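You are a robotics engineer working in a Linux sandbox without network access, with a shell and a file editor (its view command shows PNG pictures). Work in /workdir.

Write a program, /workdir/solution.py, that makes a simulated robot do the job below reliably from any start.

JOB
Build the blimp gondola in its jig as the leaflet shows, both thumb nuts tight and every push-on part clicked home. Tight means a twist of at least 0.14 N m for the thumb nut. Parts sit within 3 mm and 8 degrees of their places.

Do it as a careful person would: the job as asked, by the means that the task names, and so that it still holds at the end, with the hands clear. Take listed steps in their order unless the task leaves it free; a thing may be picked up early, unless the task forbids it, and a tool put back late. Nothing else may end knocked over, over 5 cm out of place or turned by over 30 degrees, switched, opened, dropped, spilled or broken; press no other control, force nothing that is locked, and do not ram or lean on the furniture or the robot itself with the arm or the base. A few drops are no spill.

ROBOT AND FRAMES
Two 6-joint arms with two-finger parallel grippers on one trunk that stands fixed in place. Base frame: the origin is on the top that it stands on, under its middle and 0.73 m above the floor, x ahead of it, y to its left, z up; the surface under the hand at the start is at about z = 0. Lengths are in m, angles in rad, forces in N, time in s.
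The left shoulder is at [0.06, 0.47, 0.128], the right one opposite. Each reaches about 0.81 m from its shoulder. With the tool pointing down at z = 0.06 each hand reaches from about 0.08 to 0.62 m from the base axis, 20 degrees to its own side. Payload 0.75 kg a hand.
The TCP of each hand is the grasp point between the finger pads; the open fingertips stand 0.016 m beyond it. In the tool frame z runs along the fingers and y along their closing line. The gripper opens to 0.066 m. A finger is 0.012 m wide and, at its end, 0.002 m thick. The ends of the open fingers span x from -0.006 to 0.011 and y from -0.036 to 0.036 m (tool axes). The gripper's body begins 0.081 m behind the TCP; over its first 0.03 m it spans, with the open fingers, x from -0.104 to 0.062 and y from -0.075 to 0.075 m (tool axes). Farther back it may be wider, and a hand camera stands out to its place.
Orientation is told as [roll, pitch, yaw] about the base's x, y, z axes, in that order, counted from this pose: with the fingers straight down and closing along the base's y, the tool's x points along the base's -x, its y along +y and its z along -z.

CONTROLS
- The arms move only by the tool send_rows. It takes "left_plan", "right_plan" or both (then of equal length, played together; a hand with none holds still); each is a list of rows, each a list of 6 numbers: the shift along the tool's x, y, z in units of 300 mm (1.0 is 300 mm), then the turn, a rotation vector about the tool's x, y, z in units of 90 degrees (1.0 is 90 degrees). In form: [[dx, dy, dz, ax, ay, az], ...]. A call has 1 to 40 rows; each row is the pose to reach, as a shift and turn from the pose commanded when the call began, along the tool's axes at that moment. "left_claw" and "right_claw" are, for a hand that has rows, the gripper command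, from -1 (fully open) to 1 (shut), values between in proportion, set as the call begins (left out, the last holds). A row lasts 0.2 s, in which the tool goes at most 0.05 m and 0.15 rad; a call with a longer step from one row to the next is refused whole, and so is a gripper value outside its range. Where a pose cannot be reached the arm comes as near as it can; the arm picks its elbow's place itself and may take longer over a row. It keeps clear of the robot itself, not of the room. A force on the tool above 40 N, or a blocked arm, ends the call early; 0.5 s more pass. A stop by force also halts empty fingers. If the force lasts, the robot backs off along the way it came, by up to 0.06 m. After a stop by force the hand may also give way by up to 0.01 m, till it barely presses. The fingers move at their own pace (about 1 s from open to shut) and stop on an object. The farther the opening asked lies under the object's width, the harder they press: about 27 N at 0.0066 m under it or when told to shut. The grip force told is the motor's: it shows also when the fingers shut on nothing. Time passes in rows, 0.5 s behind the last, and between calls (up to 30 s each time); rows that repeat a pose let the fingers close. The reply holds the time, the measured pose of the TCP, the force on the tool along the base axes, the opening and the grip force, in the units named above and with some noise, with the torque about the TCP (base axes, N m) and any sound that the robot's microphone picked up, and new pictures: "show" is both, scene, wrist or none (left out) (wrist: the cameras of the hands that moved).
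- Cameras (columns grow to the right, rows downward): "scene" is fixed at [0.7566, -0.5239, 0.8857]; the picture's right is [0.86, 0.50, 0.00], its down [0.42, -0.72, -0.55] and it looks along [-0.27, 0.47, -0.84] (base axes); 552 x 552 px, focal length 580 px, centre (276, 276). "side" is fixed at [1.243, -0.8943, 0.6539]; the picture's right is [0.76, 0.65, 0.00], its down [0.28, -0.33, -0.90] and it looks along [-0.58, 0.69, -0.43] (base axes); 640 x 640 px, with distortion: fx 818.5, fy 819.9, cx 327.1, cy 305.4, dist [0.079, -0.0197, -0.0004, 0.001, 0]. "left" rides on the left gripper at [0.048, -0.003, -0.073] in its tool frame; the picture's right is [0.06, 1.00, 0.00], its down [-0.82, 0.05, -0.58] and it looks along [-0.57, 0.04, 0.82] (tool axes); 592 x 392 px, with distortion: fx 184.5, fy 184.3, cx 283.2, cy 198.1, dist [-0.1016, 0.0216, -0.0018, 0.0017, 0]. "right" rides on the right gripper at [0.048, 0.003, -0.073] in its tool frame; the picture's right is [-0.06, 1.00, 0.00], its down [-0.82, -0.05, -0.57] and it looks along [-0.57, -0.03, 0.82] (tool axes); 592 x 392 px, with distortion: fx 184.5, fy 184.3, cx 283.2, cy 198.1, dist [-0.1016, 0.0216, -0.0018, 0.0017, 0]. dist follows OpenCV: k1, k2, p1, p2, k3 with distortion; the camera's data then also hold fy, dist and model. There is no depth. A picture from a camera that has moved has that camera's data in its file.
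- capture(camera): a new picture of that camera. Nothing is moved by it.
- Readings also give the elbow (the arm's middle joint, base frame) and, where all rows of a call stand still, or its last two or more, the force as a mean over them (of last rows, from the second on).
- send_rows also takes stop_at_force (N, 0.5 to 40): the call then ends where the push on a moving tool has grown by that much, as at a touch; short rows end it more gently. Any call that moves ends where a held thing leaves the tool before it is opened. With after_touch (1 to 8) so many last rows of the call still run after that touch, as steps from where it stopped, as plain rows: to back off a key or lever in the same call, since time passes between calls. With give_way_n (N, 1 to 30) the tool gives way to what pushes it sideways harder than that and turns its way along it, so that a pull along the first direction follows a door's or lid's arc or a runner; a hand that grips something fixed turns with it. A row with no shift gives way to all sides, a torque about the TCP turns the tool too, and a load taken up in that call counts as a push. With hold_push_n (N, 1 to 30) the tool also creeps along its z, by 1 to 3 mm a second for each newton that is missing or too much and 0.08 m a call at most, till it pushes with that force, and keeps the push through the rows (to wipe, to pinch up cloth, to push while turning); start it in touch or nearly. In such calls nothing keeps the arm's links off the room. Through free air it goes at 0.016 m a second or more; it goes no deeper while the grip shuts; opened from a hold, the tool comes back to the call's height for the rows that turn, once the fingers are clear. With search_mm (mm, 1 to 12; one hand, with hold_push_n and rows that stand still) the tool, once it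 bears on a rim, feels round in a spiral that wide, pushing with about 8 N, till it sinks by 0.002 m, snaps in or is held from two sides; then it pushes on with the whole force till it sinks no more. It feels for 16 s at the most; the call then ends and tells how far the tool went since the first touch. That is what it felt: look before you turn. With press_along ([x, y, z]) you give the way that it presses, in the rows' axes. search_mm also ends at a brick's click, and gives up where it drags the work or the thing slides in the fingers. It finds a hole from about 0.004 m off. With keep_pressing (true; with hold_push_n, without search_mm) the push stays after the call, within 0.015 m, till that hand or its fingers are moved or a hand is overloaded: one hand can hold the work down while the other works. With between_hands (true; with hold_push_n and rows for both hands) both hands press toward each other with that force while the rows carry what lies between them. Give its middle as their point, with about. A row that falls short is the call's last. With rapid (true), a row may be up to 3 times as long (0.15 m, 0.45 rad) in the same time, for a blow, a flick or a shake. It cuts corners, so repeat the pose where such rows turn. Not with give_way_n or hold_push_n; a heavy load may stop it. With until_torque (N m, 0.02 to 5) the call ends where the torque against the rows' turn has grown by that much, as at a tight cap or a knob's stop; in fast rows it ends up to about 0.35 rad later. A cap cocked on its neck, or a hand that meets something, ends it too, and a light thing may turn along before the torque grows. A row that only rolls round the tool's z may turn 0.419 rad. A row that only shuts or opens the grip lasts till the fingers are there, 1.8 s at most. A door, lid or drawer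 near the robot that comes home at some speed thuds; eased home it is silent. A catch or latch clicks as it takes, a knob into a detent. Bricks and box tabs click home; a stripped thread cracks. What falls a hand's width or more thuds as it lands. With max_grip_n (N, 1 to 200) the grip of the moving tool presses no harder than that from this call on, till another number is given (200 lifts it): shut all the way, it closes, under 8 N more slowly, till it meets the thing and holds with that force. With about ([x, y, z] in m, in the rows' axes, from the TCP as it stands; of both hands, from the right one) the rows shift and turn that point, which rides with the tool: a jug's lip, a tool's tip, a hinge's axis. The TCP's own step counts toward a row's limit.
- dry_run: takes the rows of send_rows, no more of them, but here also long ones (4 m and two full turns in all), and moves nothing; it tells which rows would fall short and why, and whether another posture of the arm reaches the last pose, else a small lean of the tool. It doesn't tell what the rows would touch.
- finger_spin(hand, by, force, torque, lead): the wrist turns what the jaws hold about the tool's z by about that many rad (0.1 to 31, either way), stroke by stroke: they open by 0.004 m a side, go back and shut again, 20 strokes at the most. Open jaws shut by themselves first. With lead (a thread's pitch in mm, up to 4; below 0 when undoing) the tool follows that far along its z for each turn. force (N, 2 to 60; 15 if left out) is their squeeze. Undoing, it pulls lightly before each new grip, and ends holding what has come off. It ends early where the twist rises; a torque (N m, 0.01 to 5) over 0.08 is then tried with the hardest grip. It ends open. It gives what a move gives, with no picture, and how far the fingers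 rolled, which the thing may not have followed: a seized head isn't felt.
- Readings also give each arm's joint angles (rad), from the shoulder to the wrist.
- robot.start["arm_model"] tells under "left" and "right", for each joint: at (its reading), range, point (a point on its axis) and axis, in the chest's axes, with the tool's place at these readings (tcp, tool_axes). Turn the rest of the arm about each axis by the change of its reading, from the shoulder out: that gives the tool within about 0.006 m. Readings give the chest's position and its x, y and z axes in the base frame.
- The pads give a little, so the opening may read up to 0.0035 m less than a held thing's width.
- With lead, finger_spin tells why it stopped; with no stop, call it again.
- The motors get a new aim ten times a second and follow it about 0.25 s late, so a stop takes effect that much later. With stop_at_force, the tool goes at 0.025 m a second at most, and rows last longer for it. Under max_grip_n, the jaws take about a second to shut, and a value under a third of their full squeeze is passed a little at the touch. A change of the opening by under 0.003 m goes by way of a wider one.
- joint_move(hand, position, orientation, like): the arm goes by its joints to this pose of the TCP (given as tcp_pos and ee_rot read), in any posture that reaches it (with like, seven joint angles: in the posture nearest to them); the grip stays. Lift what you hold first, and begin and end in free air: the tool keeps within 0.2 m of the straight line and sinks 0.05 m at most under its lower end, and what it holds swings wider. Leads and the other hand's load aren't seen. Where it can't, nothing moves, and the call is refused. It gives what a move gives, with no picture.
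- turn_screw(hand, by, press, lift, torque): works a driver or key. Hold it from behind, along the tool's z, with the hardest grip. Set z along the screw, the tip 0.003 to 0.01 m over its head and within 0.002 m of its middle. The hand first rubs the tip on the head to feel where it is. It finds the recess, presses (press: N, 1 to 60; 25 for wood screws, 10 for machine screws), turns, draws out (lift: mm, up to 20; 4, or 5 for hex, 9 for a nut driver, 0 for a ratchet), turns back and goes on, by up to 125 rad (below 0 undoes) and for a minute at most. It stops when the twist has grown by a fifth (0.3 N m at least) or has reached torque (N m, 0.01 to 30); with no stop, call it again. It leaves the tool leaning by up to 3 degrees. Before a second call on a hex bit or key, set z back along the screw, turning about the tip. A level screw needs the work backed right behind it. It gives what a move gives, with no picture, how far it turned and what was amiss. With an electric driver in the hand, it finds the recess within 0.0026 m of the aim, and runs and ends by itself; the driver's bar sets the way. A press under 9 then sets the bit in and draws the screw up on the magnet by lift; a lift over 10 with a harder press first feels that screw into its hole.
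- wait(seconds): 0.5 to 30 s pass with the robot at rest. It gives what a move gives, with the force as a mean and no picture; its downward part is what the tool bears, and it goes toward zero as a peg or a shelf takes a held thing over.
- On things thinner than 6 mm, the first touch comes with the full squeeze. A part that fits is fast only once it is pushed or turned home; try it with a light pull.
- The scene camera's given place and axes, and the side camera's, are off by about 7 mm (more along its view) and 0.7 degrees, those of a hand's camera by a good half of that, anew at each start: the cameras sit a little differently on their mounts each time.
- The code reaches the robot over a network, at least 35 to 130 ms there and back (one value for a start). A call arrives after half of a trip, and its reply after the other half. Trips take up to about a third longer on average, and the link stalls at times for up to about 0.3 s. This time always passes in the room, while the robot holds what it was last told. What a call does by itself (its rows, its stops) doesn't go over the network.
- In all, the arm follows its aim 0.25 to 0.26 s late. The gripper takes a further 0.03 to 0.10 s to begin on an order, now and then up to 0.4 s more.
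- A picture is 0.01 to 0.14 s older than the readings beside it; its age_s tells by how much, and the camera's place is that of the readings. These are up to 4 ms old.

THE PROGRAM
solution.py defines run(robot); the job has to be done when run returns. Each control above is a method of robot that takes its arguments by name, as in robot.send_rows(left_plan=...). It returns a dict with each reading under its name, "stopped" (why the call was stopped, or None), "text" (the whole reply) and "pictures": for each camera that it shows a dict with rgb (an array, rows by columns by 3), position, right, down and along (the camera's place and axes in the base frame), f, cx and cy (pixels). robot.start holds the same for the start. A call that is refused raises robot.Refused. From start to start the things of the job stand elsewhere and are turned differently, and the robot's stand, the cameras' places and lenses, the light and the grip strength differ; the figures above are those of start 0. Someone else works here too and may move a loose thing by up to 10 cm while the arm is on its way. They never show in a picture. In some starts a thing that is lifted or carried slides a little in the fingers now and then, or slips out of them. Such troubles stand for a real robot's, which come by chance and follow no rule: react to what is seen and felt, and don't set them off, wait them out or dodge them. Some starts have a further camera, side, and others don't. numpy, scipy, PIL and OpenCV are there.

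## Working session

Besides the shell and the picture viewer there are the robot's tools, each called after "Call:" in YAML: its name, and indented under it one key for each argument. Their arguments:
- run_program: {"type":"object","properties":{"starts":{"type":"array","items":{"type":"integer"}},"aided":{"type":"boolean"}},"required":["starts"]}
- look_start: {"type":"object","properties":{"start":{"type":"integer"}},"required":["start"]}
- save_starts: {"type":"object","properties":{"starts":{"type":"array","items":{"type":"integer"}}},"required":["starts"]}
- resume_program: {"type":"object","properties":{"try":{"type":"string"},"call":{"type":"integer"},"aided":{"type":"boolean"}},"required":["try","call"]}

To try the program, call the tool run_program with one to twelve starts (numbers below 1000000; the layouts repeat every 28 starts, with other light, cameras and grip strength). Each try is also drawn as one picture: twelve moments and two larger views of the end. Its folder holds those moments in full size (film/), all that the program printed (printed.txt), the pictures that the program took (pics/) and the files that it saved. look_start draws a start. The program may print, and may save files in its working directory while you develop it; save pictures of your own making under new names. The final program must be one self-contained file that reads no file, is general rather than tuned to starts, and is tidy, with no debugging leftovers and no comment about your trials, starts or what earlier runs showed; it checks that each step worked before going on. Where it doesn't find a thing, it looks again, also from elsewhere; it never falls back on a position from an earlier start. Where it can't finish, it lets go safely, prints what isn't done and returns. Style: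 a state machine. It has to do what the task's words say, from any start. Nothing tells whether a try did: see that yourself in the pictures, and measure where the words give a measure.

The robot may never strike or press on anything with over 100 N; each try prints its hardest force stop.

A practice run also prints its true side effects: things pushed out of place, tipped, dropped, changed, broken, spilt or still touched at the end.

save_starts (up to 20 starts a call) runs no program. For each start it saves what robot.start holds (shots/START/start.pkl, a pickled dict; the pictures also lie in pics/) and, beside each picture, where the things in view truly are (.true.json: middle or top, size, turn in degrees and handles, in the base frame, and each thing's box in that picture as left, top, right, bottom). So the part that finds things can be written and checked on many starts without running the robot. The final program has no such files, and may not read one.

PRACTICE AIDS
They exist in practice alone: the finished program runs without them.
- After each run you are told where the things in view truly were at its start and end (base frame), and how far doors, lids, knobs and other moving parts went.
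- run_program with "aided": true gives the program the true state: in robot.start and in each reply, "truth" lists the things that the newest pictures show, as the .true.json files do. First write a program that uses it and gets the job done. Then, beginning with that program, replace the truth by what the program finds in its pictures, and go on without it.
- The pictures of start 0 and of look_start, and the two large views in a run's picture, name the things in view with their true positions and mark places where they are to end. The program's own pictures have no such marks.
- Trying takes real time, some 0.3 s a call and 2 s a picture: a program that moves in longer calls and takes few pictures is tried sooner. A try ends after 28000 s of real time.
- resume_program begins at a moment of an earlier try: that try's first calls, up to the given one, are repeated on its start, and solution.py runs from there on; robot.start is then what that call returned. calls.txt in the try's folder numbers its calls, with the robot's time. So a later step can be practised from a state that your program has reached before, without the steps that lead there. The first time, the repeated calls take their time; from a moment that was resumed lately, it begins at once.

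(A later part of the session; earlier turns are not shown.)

```bash
cd /workdir; cat src/m_job.py
```

```text
LOOKOUTS = [(0.44, 0.22, 0.18, -0.9, 0.0), (0.50, 0.16, 0.14, -0.1, 0.3), (0.44, 0.12, 0.15, -1.7, 0.0),
            (0.38, 0.34, 0.15, -1.3, -0.25), (0.36, 0.40, 0.16, 0.0, -0.15), (0.54, 0.38, 0.14, 0.6, 0.15)]
KIT = ["jig", "hull", "battery", "slug", "slug", "spacer", "spacer", "boom", "board", "nut", "nut", "fin in stand", "camera",
       "gyro", "radio", "green pod", "red pod", "duct", "duct", "black propeller", "orange propeller"]

# A part's place on its base and the depth to which it goes in or on, in mm.
Step = collections.namedtuple("Step", "name kind base place depth finish")
STEPS = [
    Step("hull", "hull", "jig", (0, 0, 8), 10, "lay"),
    Step("battery", "battery", "hull", (-24, 0, 20), 10, "lay"),
    Step("port slug", "slug", "hull", (66, 13, 16), 14, "lay"),
    Step("starboard slug", "slug", "hull", (66, -13, 16), 14, "lay"),
    Step("rear spacer", "spacer", "hull", (-66, 0, 30), 27, "lay"),
    Step("front spacer", "spacer", "hull", (18, 0, 30), 27, "lay"),
    Step("boom", "boom", "hull", (40, 0, 22), 8, "push"),
    Step("board", "board", "hull", (-24, 0, 46), 11, "lay"),
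    Step("rear nut", "nut", "hull", (-66, 0, 48), 9, "screw"),
    Step("front nut", "nut", "hull", (18, 0, 48), 9, "screw"),
    Step("fin", "fin", "hull", (-99.4, 0, 24), 12, "push"),
    Step("camera", "camera", "hull", (94, 0, 18), 8, "push"),
    Step("gyro", "gyro", "board", (-14, 0, 2), 8, "push"),
    Step("radio", "radio", "board", (14, 0, 2), 8, "push"),
    Step("green pod", "green pod", "boom", (0, -100, 12), 10, "push"),
    Step("red pod", "red pod", "boom", (0, 100, 12), 10, "push"),
    Step("starboard duct", "duct", "green pod", (0, 0, 14), 17, "lay"),
    Step("port duct", "duct", "red pod", (0, 0, 14), 17, "lay"),
    Step("black propeller", "black propeller", "green pod", (0, 0, 31.5), 9.5, "push"),
    Step("orange propeller", "orange propeller", "red pod", (0, 0, 31.5), 9.5, "push"),
]
PUSHES = {"lay": (5, 8), "push": (7, 11, 15, 19, 23, 27, 31)}
ASIDES = np.array([(0, 0), (0, 0), (0.8, 0), (-0.4, 0.7), (-0.4, -0.7)])
TIGHT_TORQUE = 0.22
IN_HAND = np.diag([0.012, 0.025, 0.012, 0.001, 0.0003, 0.001]) ** 2
SLID = np.diag([0.02, 0.08, 0.02, 0.003, 0.0003, 0.003]) ** 2
IN_JIG = np.diag([0.001, 0.001, 0.005, 0.0005, 0.0005, 0.0001]) ** 2
JOGGED = np.diag([0.02, 0.02, 0.015, 0.002, 0.002, 0.002]) ** 2


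class Job:
    """The state machine: each state is a method that returns the next one."""

    def __init__(self, robot):
        self.robot, self.world = robot, World(robot.start)
        self.arms = {hand: Arm(robot, self.world, hand) for hand in HANDS}
        self.mat, self.clutter = np.zeros(MAP_SIZE, bool), np.zeros(MAP_SIZE, np.int16)
        self.kit, self.fitted, self.steps, self.shunned = list(KIT), {}, list(STEPS), []
        self.thing = self.move = self.arm = None
        self.attempts = 0

    def space(self, without=None):
        bodies = [(thing.shape, thing.pose) for thing in self.world.things if thing.hand is None and thing is not without]
        return Space(bodies, self.world.leaflet, self.clutter, max([0] + [self.world.where(thing)[1, 3] for thing in self.world.things]))

    def gondola(self):
        return [thing for name, thing in self.fitted.items() if name != "jig"]

    def look(self, reply):
        """Takes in the working hand's picture and tells how well it shows the part."""
        thing, hand = self.thing, self.arm.hand
        suspects = [([thing], SLID if thing.hand else flat_doubt(0.004, 0.15 * (period(thing.kind) > 0))), (self.gondola(), JOGGED)]
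        return self.world.observe(hand, View(reply["pictures"][hand]), suspects).get(thing, 0.0)

    def feel_free(self):
        """After a touch, the part may sit otherwise in the fingers and the gondola otherwise in the jig."""
        self.world.loosen([self.thing], IN_HAND)
        self.world.loosen(self.gondola(), IN_JIG)

    def park(self, arm):
        if np.abs(arm.joints() - PARKED).max() > 0.1:
            arm.travel(self.space(), PARKED)

    def take_turn(self, hand):
        self.arm = self.arms[hand]
        for other in self.arms.values():
            if other is not self.arm:
                self.park(other)

    def goal(self):
        step = self.steps[0]
        return self.fitted[step.base].pose @ frame(None, np.array(step.place) * MM)

    def target(self):
        """Where the held part is to go, turned as the plan has it."""
        if not self.move.final:
            return self.move.target
        goal, spacing = self.goal(), period(self.thing.kind)
        yaw = yaw_of(inverse(goal) @ self.move.target)
        return goal @ flat(0, 0, np.round(yaw / spacing) * spacing if spacing else yaw)

    def over_target(self, height, aside=(0, 0)):
        """The tool's pose when the part is so many mm above and beside its target."""
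        return shifted(self.target(), np.r_[aside, height] * MM) @ inverse(self.thing.pose)

    def offset(self):
        """How far the part is from its target, in mm along the base axes."""
        return (self.world.where(self.thing) - self.target())[:3, 3] / MM

    def survey(self):
        world = self.world
        view = View(self.robot.start["pictures"]["scene"])
        world.leaflet = find_leaflet(view, view.told)[1]
        for arm in self.arms.values():
            self.park(arm)
        reply = self.robot.capture(camera="scene")
        shots, view = [Shot("scene", reply["pictures"]["scene"], world.reading)], View(reply["pictures"]["scene"])
        for _, kind, pose in discover(view, view.told, KIT, world.screens("scene")):
            world.spot(Thing(kind), pose, "scene", view)
        world.observe("scene", view)
        space = self.space()
        for hand, side in zip(HANDS, (1, -1)):
            arm = self.arms[hand]
            for x, y, z, heading, lean in LOOKOUTS:
                goal = solve(hand, aimed((x, side * y, z), side * heading, lean))
                if space.room_for(hand, goal[None], forward(hand, goal)[None], *hand_points(FULL_OPENING))[0] == 3:
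                    reply = arm.travel(space, goal, show="wrist")
                    world.observe(hand, View(reply["pictures"][hand]))
                    shots.append(Shot(hand, reply["pictures"][hand], reply))
            self.park(arm)
        world.leaflet = find_leaflet(view, world.camera("scene", view))[1]
        take_stock(world, shots, KIT, list(world.things))
        self.mat, self.clutter = chart(world, shots)
        trace("missing", missing(world, KIT))
        for thing in list(world.things):
            if thing.kind == "fin in stand":
                thing.kind, thing.shape = "stand", SHAPES["stand"]
                world.put_on(Thing("fin"), raised(thing.pose, 0.018), flat_doubt(0.001, 0.02), thing)
            if thing.kind == "jig":
                self.fitted["jig"] = thing
        return self.choose

    def choose(self):
        """Plans how to bring the part for the next step."""
        if not self.steps:
            return self.finish
        plans = []
        for thing in self.world.things:
            if thing.kind == self.steps[0].kind and not thing.fitted:
                space = self.space(thing)
                plans.append((*plan_moves(self.world, (space, space), thing, self.goal(), period(thing.kind), self.mat, self.shunned), thing))
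        cost, moves, self.thing = min(plans, key=lambda plan: plan[0])
        trace("=== plan", self.steps[0].name, round(cost, 1), [(m.hand, m.grasp.hold[:4], round(np.degrees(m.grasp.lean)), m.target[:2, 3] * 1e3) for m in moves])
        self.move, self.attempts = moves[0], 0
        self.thing.pose = self.move.source
        return self.approach

    def approach(self):
        """Brings the open hand over the part and makes sure that it is there."""
        thing, grasp = self.thing, self.move.grasp
        self.take_turn(self.move.hand)
        self.world.loosen([thing], flat_doubt(0.001, 0.02 * (period(thing.kind) > 0)))
        hover = self.world.joints_for(self.arm.hand, raised(thing.pose @ grasp.tool, HOVER))
        seen = self.look(self.arm.travel(self.space(), hover, grasp.opening, show="wrist"))
        if seen > 0.1:
            close = min(thing.shape.high[2] - grasp.hold.z * MM + 0.003, 0.025)
            seen = self.look(self.arm.glide(raised(thing.pose @ grasp.tool, close), show="wrist"))
        if seen <= 0.1:
            raise Setback(f"the {thing.kind} isn't where it was")
        return self.grip

    def grip(self):
        """Takes hold of the part and lifts it."""
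        arm, thing, grasp = self.arm, self.thing, self.move.grasp
        tool = thing.pose @ grasp.tool
        arm.glide(raised(tool, 0.003))
        for _ in range(3):
            if arm.miss(tool)[1] > 0.008:
                raise Setback(f"the fingers didn't come down beside the {thing.kind}")
            arm.glide(tool)
            trace("grip miss", np.array(arm.miss(tool)) * 1e3)
            if max(arm.miss(tool)) < 0.0013:
                break
        slip = twist_between(np.eye(4), inverse(tool) @ arm.tool()) * [0, 1, 0, 1, 0, 1]
        arm.set_fingers(0.0)
        if not arm.holds(grasp.width):
            raise Setback(f"the fingers closed to {arm.width():.4f} m on the {thing.kind}")
        self.world.put(thing, inverse(grasp.tool @ nudged(np.eye(4), slip)), IN_HAND, arm.hand)
        before = thing.pose  # dev
        self.look(arm.glide(raised(arm.tool(), HOVER), show="wrist"))
        trace("in hand change", twist_between(before, thing.pose) * [57, 57, 57, 1e3, 1e3, 1e3])
        return self.carry

    def carry(self):
        """Brings the part over its target."""
        depth = self.steps[0].depth if self.move.final else 0
        hover = self.world.joints_for(self.arm.hand, self.over_target(depth + 22))
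        reply = self.arm.travel(self.space(), hover, show="wrist")
        if not self.arm.holds(self.move.grasp.width):
            raise Setback(f"the {self.thing.kind} has left the fingers")
        self.world.loosen([self.thing], IN_HAND / 4)
        self.look(reply)
        trace("hover", self.offset())
        return self.insert if self.move.final else self.set_down

    def set_down(self):
        """Puts the part on the mat for a new grasp."""
        arm, thing = self.arm, self.thing
        arm.glide(self.over_target(4))
        arm.glide(self.over_target(-2), free=False)
        arm.relax()
        trace("on mat", self.offset())
        pose = self.world.where(thing)
        arm.set_fingers(self.move.grasp.opening)
        self.world.put(thing, flat(*pose[:2, 3], yaw_of(pose)), flat_doubt(0.002, 0.03 * (period(thing.kind) > 0)))
        self.look(arm.glide(raised(arm.tool(), HOVER + 0.005), show="wrist"))
        return self.choose

    def insert(self):
        """Lines the part up over its place and gets it started there."""
        arm, step = self.arm, self.steps[0]
        if self.attempts == len(ASIDES):
            raise Setback(f"the {step.name} didn't go in")
        aside, self.attempts, arm.heard = ASIDES[self.attempts], self.attempts + 1, ""
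        self.look(arm.glide(self.over_target(step.depth + 6), show="wrist"))
        trace("near", self.offset())
        for _ in range(3):
            arm.glide(self.over_target(step.depth + 2.5, aside))
            trace("nearer", self.offset())
            if np.linalg.norm(self.offset()[:2] - aside) < 0.8:
                break
        arm.glide(self.over_target(step.depth - 4.5, aside), step=0.003, free=False)
        trace("entering", self.offset())
        for coax in (arm.press, arm.search):
            if self.offset()[2] > step.depth - 2.5:
                coax(6)
                trace(coax.__name__, self.offset())
                if not arm.anchored:
                    self.feel_free()
                    self.look(arm.relax(show="wrist"))
                    trace("seen", self.offset())
        if self.offset()[2] > step.depth - 2.5:
            return self.insert
        return self.release if step.finish == "screw" else self.seat

    def seat(self):
        """Pushes the part home, and no harder than it takes."""
        arm, step = self.arm, self.steps[0]
        arm.glide(self.over_target(-1), step=0.004, free=False)
        trace("down", self.offset())
        for force in PUSHES[step.finish]:
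            if "snap" not in arm.heard and (step.finish == "push" or force == 5 or self.offset()[2] > 1.5):
                arm.press(force)
                trace("pressed", force, self.offset())
        self.feel_free()
        self.look(arm.relax(show="wrist"))
        trace("seen", self.offset())
        home = "snap" in arm.heard if step.finish == "push" else self.offset()[2] < 2.5
        return self.release if home else self.insert

    def release(self):
        """Lets go of the part in the gondola and makes sure that it stays there."""
        arm, step, thing = self.arm, self.steps[0], self.thing
        pose = raised(self.target(), self.offset()[2] * MM * (step.finish == "screw"))
        arm.relax()
        arm.set_fingers(self.move.grasp.opening)
        doubt = np.diag([0.004, 0.004, 0.01 * (period(thing.kind) > 0), 0.0005, 0.0005, 0.0007]) ** 2
        self.world.put_on(thing, pose, doubt, self.fitted[step.base])
        seen = self.look(arm.glide(raised(arm.tool(), HOVER + 0.005), show="wrist"))
        trace("released", self.offset(), seen)
        thing.fitted, self.fitted[step.name] = True, thing
        return self.screw if step.finish == "screw" else self.next_step

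    def screw(self):
        """Runs the nut down stroke by stroke, turning the hand about the stud, till it is tight."""
        nut = self.thing
        cost, hand, grasp, yaws = plan_strokes(self.world, self.space(nut), self.goal())
        trace("=== strokes", round(cost, 1), hand, grasp.hold.z, round(np.degrees(grasp.lean)), np.degrees(yaws[[0, -1]]))
        self.take_turn(hand)
        arm = self.arm

        def height():
            return (nut.pose - self.goal())[2, 3]

        def stroke(lower):
            return [raised(self.goal(), height() - lower) @ flat(0, 0, yaw) @ grasp.tool for yaw in yaws]

        arm.travel(self.space(), self.world.joints_for(hand, raised(stroke(0)[0], 0.025)), grasp.opening)
        for count in range(40):
            self.world.loosen([nut], np.diag([0, 0, 0, 0, 0, 0.001]) ** 2)
            self.world.loosen(self.gondola(), IN_JIG)
            self.look(arm.glide(stroke(0)[0], show="wrist"))
            trace("stroke", count, "height", round(height() * 1e3, 2), "miss", np.array(arm.miss(stroke(0)[0])) * 1e3)
            before = arm.set_fingers(0.0)
            reply = arm.sweep(stroke(0.001), until_torque=TIGHT_TORQUE)
            turned = wrap(yaw_of(stroke(0)[0]) - yaw_of(arm.tool()))
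            trace("turned", round(np.degrees(turned)), "torque", before[hand + "_torque"], reply[hand + "_torque"])
            done = int(np.clip(round(turned / (yaws[0] - yaws[1])), 0, len(yaws) - 1))
            if reply["stopped"]:
                arm.anchor()
            arm.set_fingers(grasp.opening)
            if reply["stopped"] and height() < 0.0012 and turned < 0.5:
                break
            arm.sweep(stroke(0)[done::-1])
        self.look(arm.glide(raised(arm.tool(), HOVER), show="wrist"))
        trace("screwed", height() * 1e3)
        return self.next_step

    def next_step(self):
        self.steps.pop(0)
        self.shunned = []
        return self.choose

    def finish(self):
        for arm in self.arms.values():
            self.park(arm)


def run(robot):
    job = Job(robot)
    state = job.survey
    while state is not None:
        state = state()
```

```bash
cd /workdir; cat src/_head.py src/a_geometry.py src/b_solids.py src/c_shapes.py src/e_kinematics.py
```

```text
"""Builds the blimp gondola in its jig."""

import collections
import copy
import itertools

import cv2
import numpy as np
from scipy.optimize import linear_sum_assignment
from scipy.spatial import ConvexHull
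from scipy.spatial.transform import Rotation
MM = 0.001
UP = np.array([0.0, 0.0, 1.0])
TOOL_DOWN = np.diag([-1.0, 1.0, -1.0])


def unit(v):
    v = np.asarray(v, float)
    return v / np.maximum(np.linalg.norm(v, axis=-1, keepdims=True), 1e-12)


def wrap(angle):
    return (angle + np.pi) % (2 * np.pi) - np.pi


def turn(vector):
    """Rotation matrix of a rotation vector."""
    return cv2.Rodrigues(np.asarray(vector, float))[0]


def turn_of(matrix):
    """Rotation vector of a rotation matrix."""
    return Rotation.from_matrix(matrix[:3, :3]).as_rotvec()


def rot_x(a):
    c, s = np.cos(a), np.sin(a)
    return np.array([[1, 0, 0], [0, c, -s], [0, s, c]])


def rot_y(a):
    c, s = np.cos(a), np.sin(a)
    return np.array([[c, 0, s], [0, 1, 0], [-s, 0, c]])


def rot_z(a):
    c, s = np.cos(a), np.sin(a)
    return np.array([[c, -s, 0], [s, c, 0], [0, 0, 1]])


def frame(rotation=None, position=(0, 0, 0)):
    pose = np.eye(4)
    if rotation is not None:
        pose[:3, :3] = rotation
    pose[:3, 3] = position
    return pose


def flat(x, y, yaw=0.0, z=0.0):
    """Pose of something that stands upright."""
    return frame(rot_z(yaw), (x, y, z))


def inverse(pose):
    return frame(pose[:3, :3].T, -pose[:3, :3].T @ pose[:3, 3])


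def apply(pose, points):
    return np.asarray(points, float) @ pose[:3, :3].T + pose[:3, 3]


def shifted(pose, shift):
    return frame(pose[:3, :3], pose[:3, 3] + shift)


def raised(pose, height):
    return shifted(pose, UP * height)


def nudged(pose, twist):
    """The pose turned about its own origin and shifted; twist is (turn, shift) in base axes."""
    return frame(turn(twist[:3]) @ pose[:3, :3], pose[:3, 3] + twist[3:])


def twist_between(a, b):
    return np.r_[turn_of(b[:3, :3] @ a[:3, :3].T), b[:3, 3] - a[:3, 3]]


def yaw_of(pose):
    return np.arctan2(pose[1, 0], pose[0, 0])


def tilt_of(pose):
    return np.arccos(np.clip(pose[2, 2], -1, 1))
class Solid:
    """A convex body of one colour, given by its corners in mm, less any convex cuts."""

    def __init__(self, corners, colour=None, cuts=()):
        corners = np.asarray(corners, float) * MM
        hull = ConvexHull(corners)
        _, first, face = np.unique(np.round(hull.equations * [1e3, 1e3, 1e3, 1e5]) + 0.0, axis=0,
                                   return_index=True, return_inverse=True)
        face = face.ravel()
        self.normals, self.offsets = hull.equations[first, :3], hull.equations[first, 3]
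        self.corners = corners[hull.vertices]
        self.colour, self.cuts = colour, list(cuts)
        self.centre = (corners.min(0) + corners.max(0)) / 2
        self.radius = np.linalg.norm(corners - self.centre, axis=1).max()
        rows = []
        for i, others in enumerate(hull.neighbors):
            for k, j in enumerate(others):
                if j > i and face[i] != face[j]:
                    a, b = corners[np.delete(hull.simplices[i], k)]
                    count = max(1, round(np.linalg.norm(b - a) / 0.002))
                    for share in (np.arange(count) + 0.5) / count:
                        rows.append(np.r_[a + (b - a) * share, unit(b - a),
                                          self.normals[face[i]], self.normals[face[j]]])
        self.edges = np.array(rows)

    def span(self, origin, rays, shrink):
        """Where each ray enters and leaves the uncut body, and through which faces."""
        slope = rays @ self.normals.T
        slope[np.abs(slope) < 1e-9] = 1e-9
        reach = -(self.normals @ origin + self.offsets + shrink) / slope
        near, far = np.where(slope < 0, reach, -np.inf), np.where(slope > 0, reach, np.inf)
        i, j, rows = near.argmax(1), far.argmin(1), np.arange(len(rays))
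        return near[rows, i], far[rows, j], i, j

    def hit(self, origin, rays):
        """Distance and surface normal at which each ray meets the body."""
        near, far, face, _ = self.span(origin, rays, 3e-5)
        normal = self.normals[face]
        for cut in self.cuts:
            start, end, _, face = cut.span(origin, rays, -3e-5)
            inside = (start <= near) & (near < end)
            near = np.where(inside, end, near)
            normal[inside] = -cut.normals[face[inside]]
        return np.where((near < far) & (near > 0), near, np.inf), normal


def box(xs, ys, zs, colour=None, cuts=()):
    return Solid(list(itertools.product(xs, ys, zs)), colour, cuts)


def lathe(profile, colour=None, at=(0, 0), cuts=()):
    """A round body about a vertical axis from (radius, height) pairs."""
    sides = 24 if max(r for r, _ in profile) < 15 else 48
    angles = np.arange(sides) * 2 * np.pi / sides
    grow = 2 / (1 + np.cos(np.pi / sides))
    return Solid([(at[0] + r * grow * np.cos(a), at[1] + r * grow * np.sin(a), z)
                  for r, z in profile for a in angles], colour, cuts)


def rod(radius, zs, colour=None, at=(0, 0), cuts=()):
    return lathe([(radius, z) for z in zs], colour, at, cuts)


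class Shape:
    """Solids that make up one thing, with points along all their edges."""

    def __init__(self, *solids):
        self.solids = solids
        bodies = [(body, body is not solid) for solid in solids for body in [solid] + solid.cuts]
        edges = np.vstack([body.edges for body, _ in bodies])
        self.points, self.tangents, self.side_a, self.side_b = np.hsplit(edges, 4)
        self.hollow = np.concatenate([np.full(len(body.edges), cut) for body, cut in bodies])
        self.sharp = (self.side_a * self.side_b).sum(1) < 0.8
        corners = np.vstack([solid.corners for solid in solids])
        self.low, self.high = corners.min(0), corners.max(0)
        self.centre = (self.low + self.high) / 2
        self.radius = np.linalg.norm(corners - self.centre, axis=1).max()

    def gap(self, points):
        """How far points lie beside the thing, seen from above."""
        return np.min([np.linalg.norm(np.maximum(np.maximum(solid.corners.min(0) - points, points - solid.corners.max(0)), 0)[..., :2], axis=-1)
                       for solid in self.solids], 0)

    def outline(self, eye):
        """Indices of the edge points that may show as an edge from this place."""
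        sight = eye - self.points
        a, b = (self.side_a * sight).sum(1) > 0, (self.side_b * sight).sum(1) > 0
        return np.flatnonzero(np.where(self.hollow, self.sharp, (a != b) | (self.sharp & a)))
COLOURS = {
    "mat": (85, 120, 92), "unknown": (90, 90, 90), "paper": (135, 135, 138), "wood": (175, 145, 108),
    "white": (205, 205, 212), "black": (48, 48, 56), "steel": (135, 135, 138), "orange": (225, 115, 40),
    "yellow": (225, 200, 45), "brass": (120, 100, 30), "purple": (95, 55, 165), "board": (28, 105, 62),
    "green": (32, 130, 72), "red": (170, 42, 42), "pink": (215, 95, 170), "blue": (35, 90, 190),
    "grey": (115, 120, 140),
}
SIDES = (-1, 1)


def pod(colour):
    return Shape(rod(12, (0, 14), colour), rod(9, (14, 31), colour), rod(7.5, (31, 31.5), "steel"),
                 rod(2, (31.5, 41), "steel"))


def propeller(colour):
    rim = [(6 * np.sin(a), 14.5 + 9 * np.cos(a), skin) for a in np.arange(16) * np.pi / 8 for skin in (-0.5, 0.5)]
    blade = rim @ rot_y(0.35).T + [0, 0, 5]
    return Shape(lathe([(7, 0), (7, 15), (6.3, 18), (4.4, 20.5), (1.5, 22)], colour),
                 *[Solid(blade * [s, s, 1], colour) for s in SIDES])


def fin(root):
    return Solid([(x, y, root + z) for x, z in ((-15, 0), (15, 0), (-33, 52), (-14, 52)) for y in (-3, 3)], "red")


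def finger(side):
    """A finger in the tool's axes, with its tip's inner face at y = 0."""
    def slab(*levels):
        return Solid([(x, side * y, z) for z, xs, ys in levels for x in xs for y in ys], "unknown")

    return Shape(slab((16.5, (-3, 7.7), (-0.3, 2)), (-28, (-19, 21), (3.5, 22))),
                 slab((-24, (-18, 22), (3.3, 19)), (-32, (-24, 29), (4, 25)), (-44, (-29, 30), (5, 28)),
                      (-66, (-21, 24), (7, 28))))


STAND = box((-28, 28), (-25, 25), (0, 18), "wood")
SHAPES = {
    "jig": Shape(
        box((-120, 120), (-50, 50), (0, 8), "wood"), box((24, 56), (-115, 115), (0, 8), "wood"),
        Solid([(x, y, z) for x, y in ((104, -22), (104, 22), (118, 0)) for z in (8, 8.2)], "orange"),
        *[box((29, 51), (s * 89, s * 111), (8, 30), "wood") for s in SIDES],
        *[box(xs, (s * 29, s * 37), (8, 18), "wood") for s in SIDES for xs in ((-89, -59), (59, 89))],
        *[box(xs, (s * 20, s * 29), (8, 18), "wood") for s in SIDES for xs in ((-89, -81), (81, 89))],
        *[rod(4, (8, 9.5), "steel", (e * 108, s * 40)) for s in SIDES for e in SIDES]),
    "hull": Shape(
        box((-80, 80), (-28, 28), (0, 30), "white", [
            box((-55.5, 7.5), (-17.5, 17.5), (20, 30)), box((33.6, 46.4), (-28, 28), (22, 30)),
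            *[rod(7.3, (16, 30), at=(66, s * 13)) for s in SIDES]]),
        box((-116, -80), (-12, 12), (0, 24), "white", [box((-111.8, -87), (-3.5, 3.5), (10, 24))]),
        box((80, 106), (-15, 15), (0, 18), "orange"), box((90, 98), (-4, 4), (18, 26), "black"),
        *[rod(2.5, (30, 57), "steel", (x, 0)) for x in (-66, 18)]),
    "battery": Shape(box((-30.4, 30.4), (-16.4, 16.4), (0, 20), "purple"), box((-13.5, 13.5), (-14, 14), (20, 20.1), "white")),
    "slug": Shape(lathe([(6, 0), (7, 1), (7, 29), (6, 30)], "brass")),
    "spacer": Shape(rod(7, (0, 16), "black", cuts=[rod(3.2, (0, 16))])),
    "nut": Shape(rod(11, (0, 12), "yellow", cuts=[rod(3, (0, 12))])),
    "board": Shape(
        box((-54, 54), (-25, 25), (0, 2), "board", [rod(3.5, (0, 2), at=(s * 42, 0)) for s in SIDES]),
        *[box((-26, 26), (s * 20, s * 25), (2, 9), "black") for s in SIDES],
        box((12, 16), (-8, 8), (2, 10), "blue"), box((-16, -12), (-8, 8), (2, 10), "pink"),
        box((-52, -44), (14, 23), (2, 5), "white"), box((44, 52), (-23, -14), (2, 5), "steel"),
        *[box((e * x, e * (x + 2.5)), (s * 16, s * 20), (2, 2.6), "black")
          for x in (30.75, 35.75) for s in SIDES for e in SIDES]),
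    "boom": Shape(
        box((-6, 6), (-88, 88), (0, 12), "black"),
        *[box((-9, 9), (s * 29, s * 34), (0, 14), "black") for s in SIDES],
        box((-12, 12), (88, 112), (0, 12), "red"), box((-12, 12), (-112, -88), (0, 12), "green"),
        *[rod(4, (12, 22), "steel", (0, s * 100)) for s in SIDES]),
    "duct": Shape(rod(29, (0, 27), "white", cuts=[rod(27, (0, 27))]),
                  rod(13, (0, 8), "white", cuts=[rod(9.4, (0, 8))])),
    "red pod": pod("red"), "green pod": pod("green"),
    "orange propeller": propeller("orange"), "black propeller": propeller("black"),
    "gyro": Shape(box((-8, 8), (-13, 13), (0, 22), "pink")),
    "radio": Shape(box((-8, 8), (-13, 13), (0, 22), "blue")),
    "camera": Shape(box((-10, 10), (-12, 12), (0, 26), "grey"),
                    Solid([(x, 7 * np.cos(a), 17 + 7 * np.sin(a)) for x in (10, 16)
                           for a in np.arange(24) * np.pi / 12], "black")),
    "fin": Shape(fin(0)), "stand": Shape(STAND), "fin in stand": Shape(STAND, fin(18)),
    "leaflet": Shape(Solid([(x - back, y, z) for x, z in ((0, 0), (-132, 272)) for y in (-212, 212) for back in (0, 3)], "paper")),
}
FINGERS = [finger(side) for side in SIDES]
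HANDS = ("left", "right")
SHOULDERS = {"left": np.array([0.06, 0.47, 0.128]), "right": np.array([0.06, -0.47, 0.128])}
UPPER_ARM = np.array([0.0595, 0.0, 0.3])
FOREARM, HAND_LENGTH = 0.3, 0.1998
ELBOW_BEND = np.arctan2(UPPER_ARM[0], UPPER_ARM[2])
JOINT_LOW = np.array([-2.2, -1.7, 0.52, -2.2, 0.25, -2.95])
JOINT_HIGH = np.array([2.2, 1.17, 2.75, 2.2, 2.1, 2.95])


def joints_in(reply, hand):
    """The six joint angles, counted the same way for both arms."""
    sign = -1 if hand == "left" else 1
    return np.delete(reply[hand + "_joint angles"], 2) * [sign, 1, 1, sign, 1, sign]


def tool_in(reply, hand):
    return frame(Rotation.from_euler("xyz", reply[hand + "_ee_rot"]).as_matrix() @ TOOL_DOWN, reply[hand + "_tcp_pos"])


def links(hand, joints):
    """Elbow, wrist and tool pose at these joint angles."""
    upper = rot_z(joints[0]) @ rot_y(joints[1])
    lower = upper @ rot_y(joints[2])
    tool = lower @ rot_z(joints[3]) @ rot_y(joints[4]) @ rot_z(joints[5])
    elbow = SHOULDERS[hand] + upper @ UPPER_ARM
    wrist = elbow + lower[:, 2] * FOREARM
    return elbow, wrist, frame(tool, wrist + tool[:, 2] * HAND_LENGTH)


def forward(hand, joints):
    return links(hand, joints)[2]


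def solve(hand, poses):
    """Joint angles for one or many tool poses; beyond reach, those of the stretched arm."""
    x, y, z = np.moveaxis(poses[..., :3, 3] - poses[..., :3, 2] * HAND_LENGTH - SHOULDERS[hand], -1, 0)
    upper, far = np.linalg.norm(UPPER_ARM), x * x + y * y + z * z
    bend = np.arccos(np.clip((far - upper ** 2 - FOREARM ** 2) / (2 * upper * FOREARM), -1, 1))
    swing = np.arctan2(y, x)
    rise = np.arctan2(np.hypot(x, y), z) - np.arctan2(FOREARM * np.sin(bend), upper + FOREARM * np.cos(bend))
    c, s, cp, sp = np.cos(swing), np.sin(swing), np.cos(rise + bend), np.sin(rise + bend)
    lower = np.stack([np.stack(row, -1) for row in ((c * cp, s * cp, -sp), (-s, c, 0 * c), (c * sp, s * sp, cp))], -2)
    m = lower @ poses[..., :3, :3]
    return np.stack([swing, rise - ELBOW_BEND, bend + ELBOW_BEND, np.arctan2(m[..., 1, 2], m[..., 0, 2]),
                     np.arccos(np.clip(m[..., 2, 2], -1, 1)), np.arctan2(m[..., 2, 1], -m[..., 2, 0])], -1)


def within_limits(joints):
    return ((joints > JOINT_LOW) & (joints < JOINT_HIGH)).all(-1)


def aimed(position, heading, lean):
    """Tool pose whose fingers lean from straight down toward the heading, which the camera then faces too."""
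    return frame(rot_z(heading) @ rot_y(-lean) @ TOOL_DOWN, position)


def rows_between(hand, start, end, step=0.045, swing=0.135):
    """Joint angles from start to end, close enough together to be played as rows."""
    count = 1
    while True:
        joints = np.linspace(start, end, count + 1)
        poses = [forward(hand, q) for q in joints]
        sizes = np.linalg.norm([twist_between(a, b).reshape(2, 3) for a, b in zip(poses, poses[1:])], axis=2)
        excess = (sizes.max(0) / [swing, step]).max()
        if excess <= 1:
            return list(joints[1:])
        count = max(count + 1, int(count * excess))
```

```bash
cd /workdir; cat src/h_space.py src/j_arm.py src/k_stock.py
```

```text
MAP_ORIGIN, MAP_SIZE = np.array([-0.02, -0.62]), (1280, 880)
MARGINS = (1.5, 4, 7, 11, 16)
LINK_GAPS = (0.006, 0.014, 0.024)
# Balls that fill the links: 0 for the upper arm or 1 for the forearm, then x, y, z and radius.
LINK_BALLS = np.array([(link, x, side * y, z, radius) for side in SIDES for link, x, y, z, radius in
                       [(0, 0, 10, z, 15) for z in range(100, 281, 20)] + [(0, x, 20, 300, 22) for x in (0, 25, 50)]
                       + [(1, 0, np.interp(z, (50, 120), (28, 12)), z, np.interp(z, (50, 120), (22, 15))) for z in range(0, 200, 20)]
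                       + [(1, 0, 15, z, 25) for z in range(210, 301, 22)]]) * [1, MM, MM, MM, MM]
HEADROOM = np.array([0.001, 0.003, 0.006])


def hand_points(opening):
    """Points on the hand in the tool's axes, and for each a grade of how much room it needs."""
    rows = []
    for z, back, front, inner, outer in ((16, -3, 8, 0, 2), (9, -5, 10, 0.6, 4), (1, -8, 12, 1.2, 8), (-8, -11, 15, 2, 12),
                                         (-18, -15, 19, 3, 17), (-30, -22, 26, 4, 23), (-44, -29, 30, 5, 27)):
        rows += [(x, side * (opening / MM / 2 + y), z, int(z < 0)) for side in SIDES for y in (inner, outer)
                 for x in np.linspace(back, front, 3 if z > 0 else 4)]
    rows += [(x, y, z, 2) for x, z in ((-22, -60), (0, -60), (22, -60)) for y in range(-80, 81, 16)]
    rows += [(x, y, z, 2) for x, z in ((40, -72), (62, -72), (62, -95)) for y in (-10, 0, 10)]
    rows += [(x, y, z, 2) for x, z in ((-50, -85), (-80, -82), (-107, -88), (-112, -130)) for y in (-24, -8, 8, 24)]
    rows += [(x, y, z, 2) for x in (-35, 35) for y in (-45, 0, 45) for z in (-100, -140, -190)]
    rows = np.array(rows)
    return rows[:, :3] * MM, rows[:, 3].astype(int)


def arm_points(hand, joints):
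    """The middles of the balls that fill upper arm and forearm, for many postures at once."""
    link, x, y, z, _ = LINK_BALLS.T
    swing, upper = joints[:, :1], joints[:, 1:2]
    angle = upper + link * joints[:, 2:3]
    out = np.cos(angle) * x + np.sin(angle) * z + link * (np.cos(upper) * UPPER_ARM[0] + np.sin(upper) * UPPER_ARM[2])
    up = np.cos(angle) * z - np.sin(angle) * x + link * (np.cos(upper) * UPPER_ARM[2] - np.sin(upper) * UPPER_ARM[0])
    return SHOULDERS[hand] + np.dstack([np.cos(swing) * out - np.sin(swing) * y, np.sin(swing) * out + np.cos(swing) * y, up])


def map_cells(points):
    return np.round((points[..., :2] - MAP_ORIGIN) / MM).astype(np.int32)


class Space:
    """The height in mm of everything on the table, widened by several margins."""

    def __init__(self, bodies, leaflet, clutter, widest=0.0):
        heights, self.to_sheet = clutter.copy(), inverse(leaflet @ frame(rot_y(-0.452)))
        for back in range(0, 260, 4):
            corners = [(-x * MM, y, 0) for x in (back - 4, back + 4) for y in (-0.217, 0.217)]
            self.draw(heights, apply(leaflet, corners), min(2.07 * back + 8, 280, 620 - 2.3 * back))
        wall = np.clip(widest + 0.075, 0.615, 0.655)
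        for near, far, top in ((wall, 1.0, 900), (-0.51, -1.0, 260)):
            self.draw(heights, np.array(list(itertools.product((0.2, 1.0), (near, far)))), top)
        for shape, pose in bodies:
            for solid in shape.solids:
                corners = apply(pose, solid.corners)
                self.draw(heights, corners, corners[:, 2].max() / MM, [apply(pose, cut.corners) for cut in solid.cuts])
        self.heights, layers, done = heights, [], 0
        for margin in MARGINS:
            heights = grown(heights, int(margin) - done)
            layers.append(heights)
            done = int(margin)
        self.layers = np.array(layers)

    @staticmethod
    def draw(heights, corners, top, cuts=()):
        cells = np.clip(map_cells(corners), 0, np.array(MAP_SIZE[::-1]) - 1)
        x, y, width, height = cv2.boundingRect(cells)
        patch = np.zeros((height, width), np.int16)
        cv2.fillConvexPoly(patch, cv2.convexHull(cells - [x, y]).astype(np.int32), round(top))
        for cut in cuts:
            cv2.fillConvexPoly(patch, cv2.convexHull(map_cells(cut) - [x, y]).astype(np.int32), round(cut[:, 2].min() / MM))
        np.maximum(heights[y:y + height, x:x + width], patch, out=heights[y:y + height, x:x + width])

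    def room(self, points, grades):
        """For each set of points 0 if it touches something, up to 3 if it has room to spare."""
        cells = np.clip(map_cells(points), 0, np.array(MAP_SIZE[::-1]) - 1)
        lowest = (points[..., 2] - HEADROOM[grades]) / MM
        return sum((lowest > self.layers[grades + spare, cells[..., 1], cells[..., 0]]).all(-1) for spare in range(3))

    def room_for(self, hand, joints, tools, points, grades):
        """The same for an arm in many postures, with these points riding on its tool."""
        arm = apply(self.to_sheet, arm_points(hand, joints))
        gap = (np.linalg.norm(arm - np.clip(arm, [0, -0.212, 0], [0, 0.212, 0.302]), axis=2) - LINK_BALLS[:, 4]).min(1)
        riding = np.einsum("nij,pj->npi", tools[:, :3, :3], points) + tools[:, None, :3, 3]
        return np.minimum(self.room(riding, grades), np.digitize(gap, LINK_GAPS))
PARKED = np.array([0.0, -0.45, 1.65, 0.0, 1.6, 0.0])
STIFFNESS = np.array([250.0, 245.0, 310.0, 110.0, 110.0, 110.0])
SAG = np.radians([[0, 0, 0], [2.6, 2.2, 0.9], [0, 1.25, 0.5], [0, 0, 0], [0, 0, 0.8], [0, 0, 0]])
DEAD_BAND = np.radians([0.12, 0.13, 0.1, 0.12, 0.14, 0.13])


def command_for(hand, joints, way=0.0):
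    """What soft joints must be told to end at these angles, each coming in the given way (-1 to 1)."""
    elbow, wrist, tool = links(hand, joints)
    sag = SAG @ np.diff([SHOULDERS[hand], elbow, wrist, tool[:3, 3]], axis=0) @ [np.cos(joints[0]), np.sin(joints[0]), 0]
    return joints - sag + way * (DEAD_BAND + 0.52 * np.abs(sag))


def jacobian(hand, joints):
    tool = forward(hand, joints)
    return np.transpose([twist_between(tool, forward(hand, joints + step)) for step in np.eye(6) * 1e-5]) / 1e-5


class Setback(Exception):
    """Something didn't go as it should, and the step has to be taken up anew."""


class Arm:
    """Moves one arm, and keeps track of the joint angles that it was last told."""

    def __init__(self, robot, world, hand):
        self.robot, self.world, self.hand = robot, world, hand
        self.command, self.anchored, self.trim = command_for(hand, self.joints()), False, np.zeros(3)
        self.heard = ""

    def joints(self):
        return solve(self.hand, tool_in(self.world.reading, self.hand))

    def tool(self):
        return self.world.tool(self.hand)

    def width(self):
        return self.world.reading[self.hand + "_grip_width"]

    def holds(self, width):
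        return -0.005 < self.width() - width < 0.003 and self.world.reading[self.hand + "_grasp_force"] > 5

    def load(self):
        return next((thing for thing in self.world.things if thing.hand == self.hand), None)

    def call(self, control, **arguments):
        reply = getattr(self.robot, control)(**arguments)
        self.world.note(reply)
        self.heard += "".join(line for line in reply["text"].splitlines() if line.startswith("heard"))
        return reply

    def anchor(self):
        """Rows are relative, so after a stop or a push the command is pinned down by an absolute move."""
        self.command = command_for(self.hand, self.joints())
        pose = forward(self.hand, self.command)
        self.call("joint_move", hand=self.hand, position=pose[:3, 3].tolist(),
                  orientation=Rotation.from_matrix(pose[:3, :3] @ TOOL_DOWN).as_euler("xyz").tolist(),
                  like=list(self.world.reading[self.hand + "_joint angles"]))
        self.anchored = True

    def play(self, path, opening=None, **options):
        """Commands these joint angles row by row."""
        if opening is not None:
            options[self.hand + "_claw"] = float(np.clip(1 - 2 * opening / FULL_OPENING, -1, 1))
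        while True:
            start, before, rows = inverse(forward(self.hand, self.command)), self.joints(), []
            for joints in path[:40]:
                twist = twist_between(np.eye(4), start @ forward(self.hand, joints))
                if np.linalg.norm(twist[:3]) > 2.6:
                    break
                rows.append(np.r_[twist[3:] / 0.3, twist[:3] / (np.pi / 2)].tolist())
            self.command, path, was = path[len(rows) - 1], path[len(rows):], self.command
            shown = {} if not path else {"show": "none"}
            reply = self.call("send_rows", **{self.hand + "_plan": rows, **options, **shown})
            if reply["stopped"] or "hold_push_n" in options:
                self.command, self.anchored = was + self.joints() - before, False
            if reply["stopped"] and "hold_push_n" not in options and "until_torque" not in options:
                raise Setback(f"the {self.hand} arm was stopped: {reply['stopped']}")
            if reply["stopped"] or not path:
                return reply

    def riding(self, opening):
        """Points on the hand and on what it holds, with the room that each needs."""
        points, grades = hand_points(opening)
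        thing = self.load()
        if thing is not None:
            more = apply(thing.pose, thing.shape.points[::1 + len(thing.shape.points) // 200])
            points, grades = np.vstack([points, more]), np.r_[grades, np.ones(len(more), int)]
        return points, grades

    def travel(self, space, goal, opening=None, **options):
        """Goes to joint angles by the lowest arch that clears everything."""
        if not self.anchored:
            self.anchor()
        start, (points, grades) = self.joints(), self.riding(opening or self.width())

        def lifted(joints, height):
            while apply(forward(self.hand, joints), points)[:, 2].min() < height and joints[1] > -1.0:
                joints = joints - [0, 0.02, 0, 0, 0, 0]
            return joints

        for height in (0.09, 0.11, 0.13, 0.16, 0.2, 0.25, 0.3, 0.36):
            first, second = lifted(start, height), lifted(goal, height)
            way = np.array(rows_between(self.hand, first, second, 0.008, 0.04))
            lower = way + [0, 0.025, 0, 0, 0, 0]
            tools = np.array([forward(self.hand, joints) for joints in lower])
            if tools[:, 2, 3].min() > height - 0.04 and space.room_for(self.hand, lower, tools, points, grades).min() == 3:
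                break
        self.trim = np.zeros(3)
        corners = [self.command, command_for(self.hand, first, np.sign(first - start)), command_for(self.hand, second),
                   command_for(self.hand, goal, np.sign(goal - second))]
        path = [joints for a, b, step in zip(corners, corners[1:], (0.03, 0.045, 0.025))
                for joints in rows_between(self.hand, a, b, step) + [b]]
        return self.play(path + path[-1:], opening, **options)

    def follow(self, commands, **options):
        path, last = [], self.command
        for joints in commands:
            path, last = path + rows_between(self.hand, last, joints), joints
        return self.play(path, **options)

    def sweep(self, poses, **options):
        """Leads the tool through these poses, one for each row."""
        if not self.anchored:
            self.anchor()
        start, way = self.joints(), self.world.joints_for(self.hand, np.array([self.tool()] + poses))
        recent = way[1:] - way[np.maximum(np.arange(len(poses)) - 3, 0)]
        slopes = jacobian(self.hand, start)
        trim = np.linalg.solve(slopes.T @ slopes + 0.05 ** 2 * np.eye(6), slopes[3:].T @ self.trim)
        commands = [command_for(self.hand, start + joints - way[0], np.clip(change / 0.001, -1, 1)) + trim
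                    for joints, change in zip(way[1:], recent)]
        return self.follow(commands + commands[-1:], **options)

    def glide(self, pose, step=0.008, free=True, **options):
        """Goes straight to a pose of the tool; in free air it learns by how much it misses."""
        if not self.anchored:
            self.anchor()
        here = self.tool()
        twist = twist_between(here, pose)
        count = int(max(np.linalg.norm(twist[3:]) / step, np.linalg.norm(twist[:3]) / 0.05)) + 1
        reply = self.sweep([nudged(here, twist * (k + 1) / count) for k in range(count)], **options)
        if free:
            self.trim += 0.35 * np.clip(pose[:3, 3] - self.tool()[:3, 3], -0.003, 0.003)
        return reply

    def miss(self, pose):
        """How far the tool is from a pose, sideways and in height."""
        offset = pose[:3, 3] - self.tool()[:3, 3]
        return np.hypot(*offset[:2]), abs(offset[2])

    def set_fingers(self, opening, **options):
        return self.play([self.command] * 6, opening, **options)

    def press(self, force, hold=3, **options):
        """Bends the soft joints just so that the tool pushes straight down without tipping."""
        joints = self.joints()
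        bend = jacobian(self.hand, joints)[5] * -force / STIFFNESS
        pushing = command_for(self.hand, joints, np.sign(bend) * 0.4) + bend
        return self.follow(list(np.linspace(self.command, pushing, int(force / 2.5) + 2)[1:]) + [pushing] * hold, **options)

    def relax(self, **options):
        """Takes all push off the tool."""
        if not self.anchored:
            self.anchor()
        resting = command_for(self.hand, self.joints(), [0, 0.5, 0, 0, 0, 0])
        return self.follow(list(np.linspace(self.command, resting, 4)[1:]) + [resting], **options)

    def search(self, force, **options):
        """Feels for the hole whose rim the part bears on."""
        down = -forward(self.hand, self.command)[2, :3]
        return self.play([self.command] * 8, hold_push_n=force, press_along=down.tolist(), search_mm=4, **options)
Shot = collections.namedtuple("Shot", "source picture reading")
GRID_CELL = 0.004
LOOKALIKES = ("spacer", "black propeller")


def sights(world, shots):
    """For each shot the world at that time, the view, and the camera's pose as it is known now."""
    for shot in shots:
        earlier, view = world.at(shot.reading), View(shot.picture)
        yield earlier, shot.source, view, earlier.camera(shot.source, view)


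def ratings(world, shots, things):
    """How well each of these things fits the pictures that show it best; None where none shows it."""
    votes = [[] for _ in things]
    for earlier, source, view, camera in sights(world, shots):
        known = grown(covered(view, camera, earlier.bodies(source)), 1)
        for thing, tally in zip(things, votes):
            middle = apply(thing.pose, thing.shape.centre)
            scale = view.focal[0] / np.linalg.norm(middle - camera[:3, 3])
            if scale > 380 and view.inside(view.project(camera, middle), 8):
                body, others = (thing.shape, thing.pose), in_line(camera, thing.shape, thing.pose, earlier.bodies(source, thing))
                edges = Edges(view, camera, [body] + others, [0], spacing=3)
                rows = np.flatnonzero(edges.clear)
                if len(rows) >= 8:
                    shifts = np.array(list(itertools.product((-1, 0, 1), repeat=2)))[:, None]
                    outline = agreement(view, edges, edges.pixels[rows] + shifts, 0.6, rows).mean(1).max()
                    score = (outline + colour_fit(view, camera, body, others)) / 2 - 0.6 * crowding(view, camera, body, known)
                    tally.append((len(rows), score))
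    best = [np.array(sorted(tally, reverse=True)[:4]) for tally in votes]
    return [np.average(tally[:, 1], weights=tally[:, 0]) if len(tally) else None for tally in best]


def missing(world, kit):
    return list((collections.Counter(kit) - collections.Counter(thing.kind for thing in world.things)).elements())


def assign(world, kit, offers, scores):
    """Gives each missing kind one of the places offered, so that all together fit best."""
    kinds, places = missing(world, kit), []
    table = np.zeros((len(kinds), len(offers)))
    chosen = {}
    for offer, score in sorted(zip(offers, scores), key=lambda pair: -(pair[1] or 0)):
        spot = offer.pose[:2, 3]
        if (score or 0) > 0.3 and all(thing.shape.gap((inverse(thing.pose) @ offer.pose)[:3, 3]) > 0.003 for thing in world.things):
            near = [k for k, place in enumerate(places) if np.linalg.norm(place - spot) < 0.018]
            places += [] if near else [spot]
            column = near[0] if near else len(places) - 1
            for row in np.flatnonzero([kind == offer.kind for kind in kinds]):
                table[row, column] = table[row, column] or score
                chosen.setdefault((row, column), offer)
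    for cell in zip(*linear_sum_assignment(table ** 2, maximize=True)):
        if cell in chosen:
            thing = chosen[cell]
            world.put(thing, thing.pose, flat_doubt(0.002, 0.05 * (period(thing.kind) > 0)))


def take_stock(world, shots, kit, suspects):
    """Looks in the pictures for what is missing from the kit, and for better places for doubtful things."""
    doubtful = [thing for thing, rating in zip(suspects, ratings(world, shots, suspects))
                if (rating or 0) < 0.62 or thing.kind in LOOKALIKES]
    for thing in doubtful:
        world.forget(thing)
    for large in (True, False):
        kinds = [kind for kind in missing(world, kit) if (SHAPES[kind].radius > 0.04) == large]
        offers = [thing for thing in doubtful if thing.kind in kinds]
        for earlier, source, view, camera in sights(world, shots if kinds else ()):
            bodies = earlier.bodies(source)
            known = grown(covered(view, camera, bodies), 1)
            for kind in sorted(set(kinds)):
                for guess in candidates(view, camera, kind, known, kinds.count(kind) + 2):
                    if sum(np.linalg.norm(offer.pose[:2, 3] - guess[:2, 3]) < 0.012 for offer in offers if offer.kind == kind) < 4:
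                        score, pose = match(view, camera, kind, guess, bodies, known)
                        offers += [Thing(kind, pose)] if score > 0.35 else []
        if offers:
            assign(world, kit, offers, ratings(world, shots, offers))


def chart(world, shots):
    """Maps of the mat, and of the likely height of whatever else takes up the table."""
    bare = blocked = False
    for earlier, source, view, camera in sights(world, shots):
        places, pixels, seen = on_grid(view, camera, 0.0, GRID_CELL)
        hidden = sample(grown(covered(view, camera, earlier.bodies(source)), 3), pixels) > 0
        other = sample(foreign(off_mat(view, camera)), pixels)
        bare, blocked = bare | (seen & ~hidden & (other < 0.3)), blocked | (seen & ~hidden & (other > 0.6))
    for thing in world.things:
        bare |= thing.shape.gap(apply(inverse(thing.pose), places)) < 0.01
    bare |= (cv2.morphologyEx(np.uint8(bare), cv2.MORPH_CLOSE, np.ones((7, 7))) > 0) & ~blocked
    clutter = cv2.morphologyEx(np.uint8(blocked & ~bare), cv2.MORPH_OPEN, np.ones((3, 3)))
    heights = np.minimum(cv2.distanceTransform(clutter, cv2.DIST_L2, 3) * 3 * GRID_CELL, 0.06) / MM
    x, y = (places[0, 0, :2] - MAP_ORIGIN) / MM
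    return [cv2.warpAffine(grid, np.array([[GRID_CELL / MM, 0, x], [0, GRID_CELL / MM, y]]), MAP_SIZE[::-1]).astype(kind)
            for grid, kind in ((np.uint8(bare), bool), (heights, np.int16))]
```

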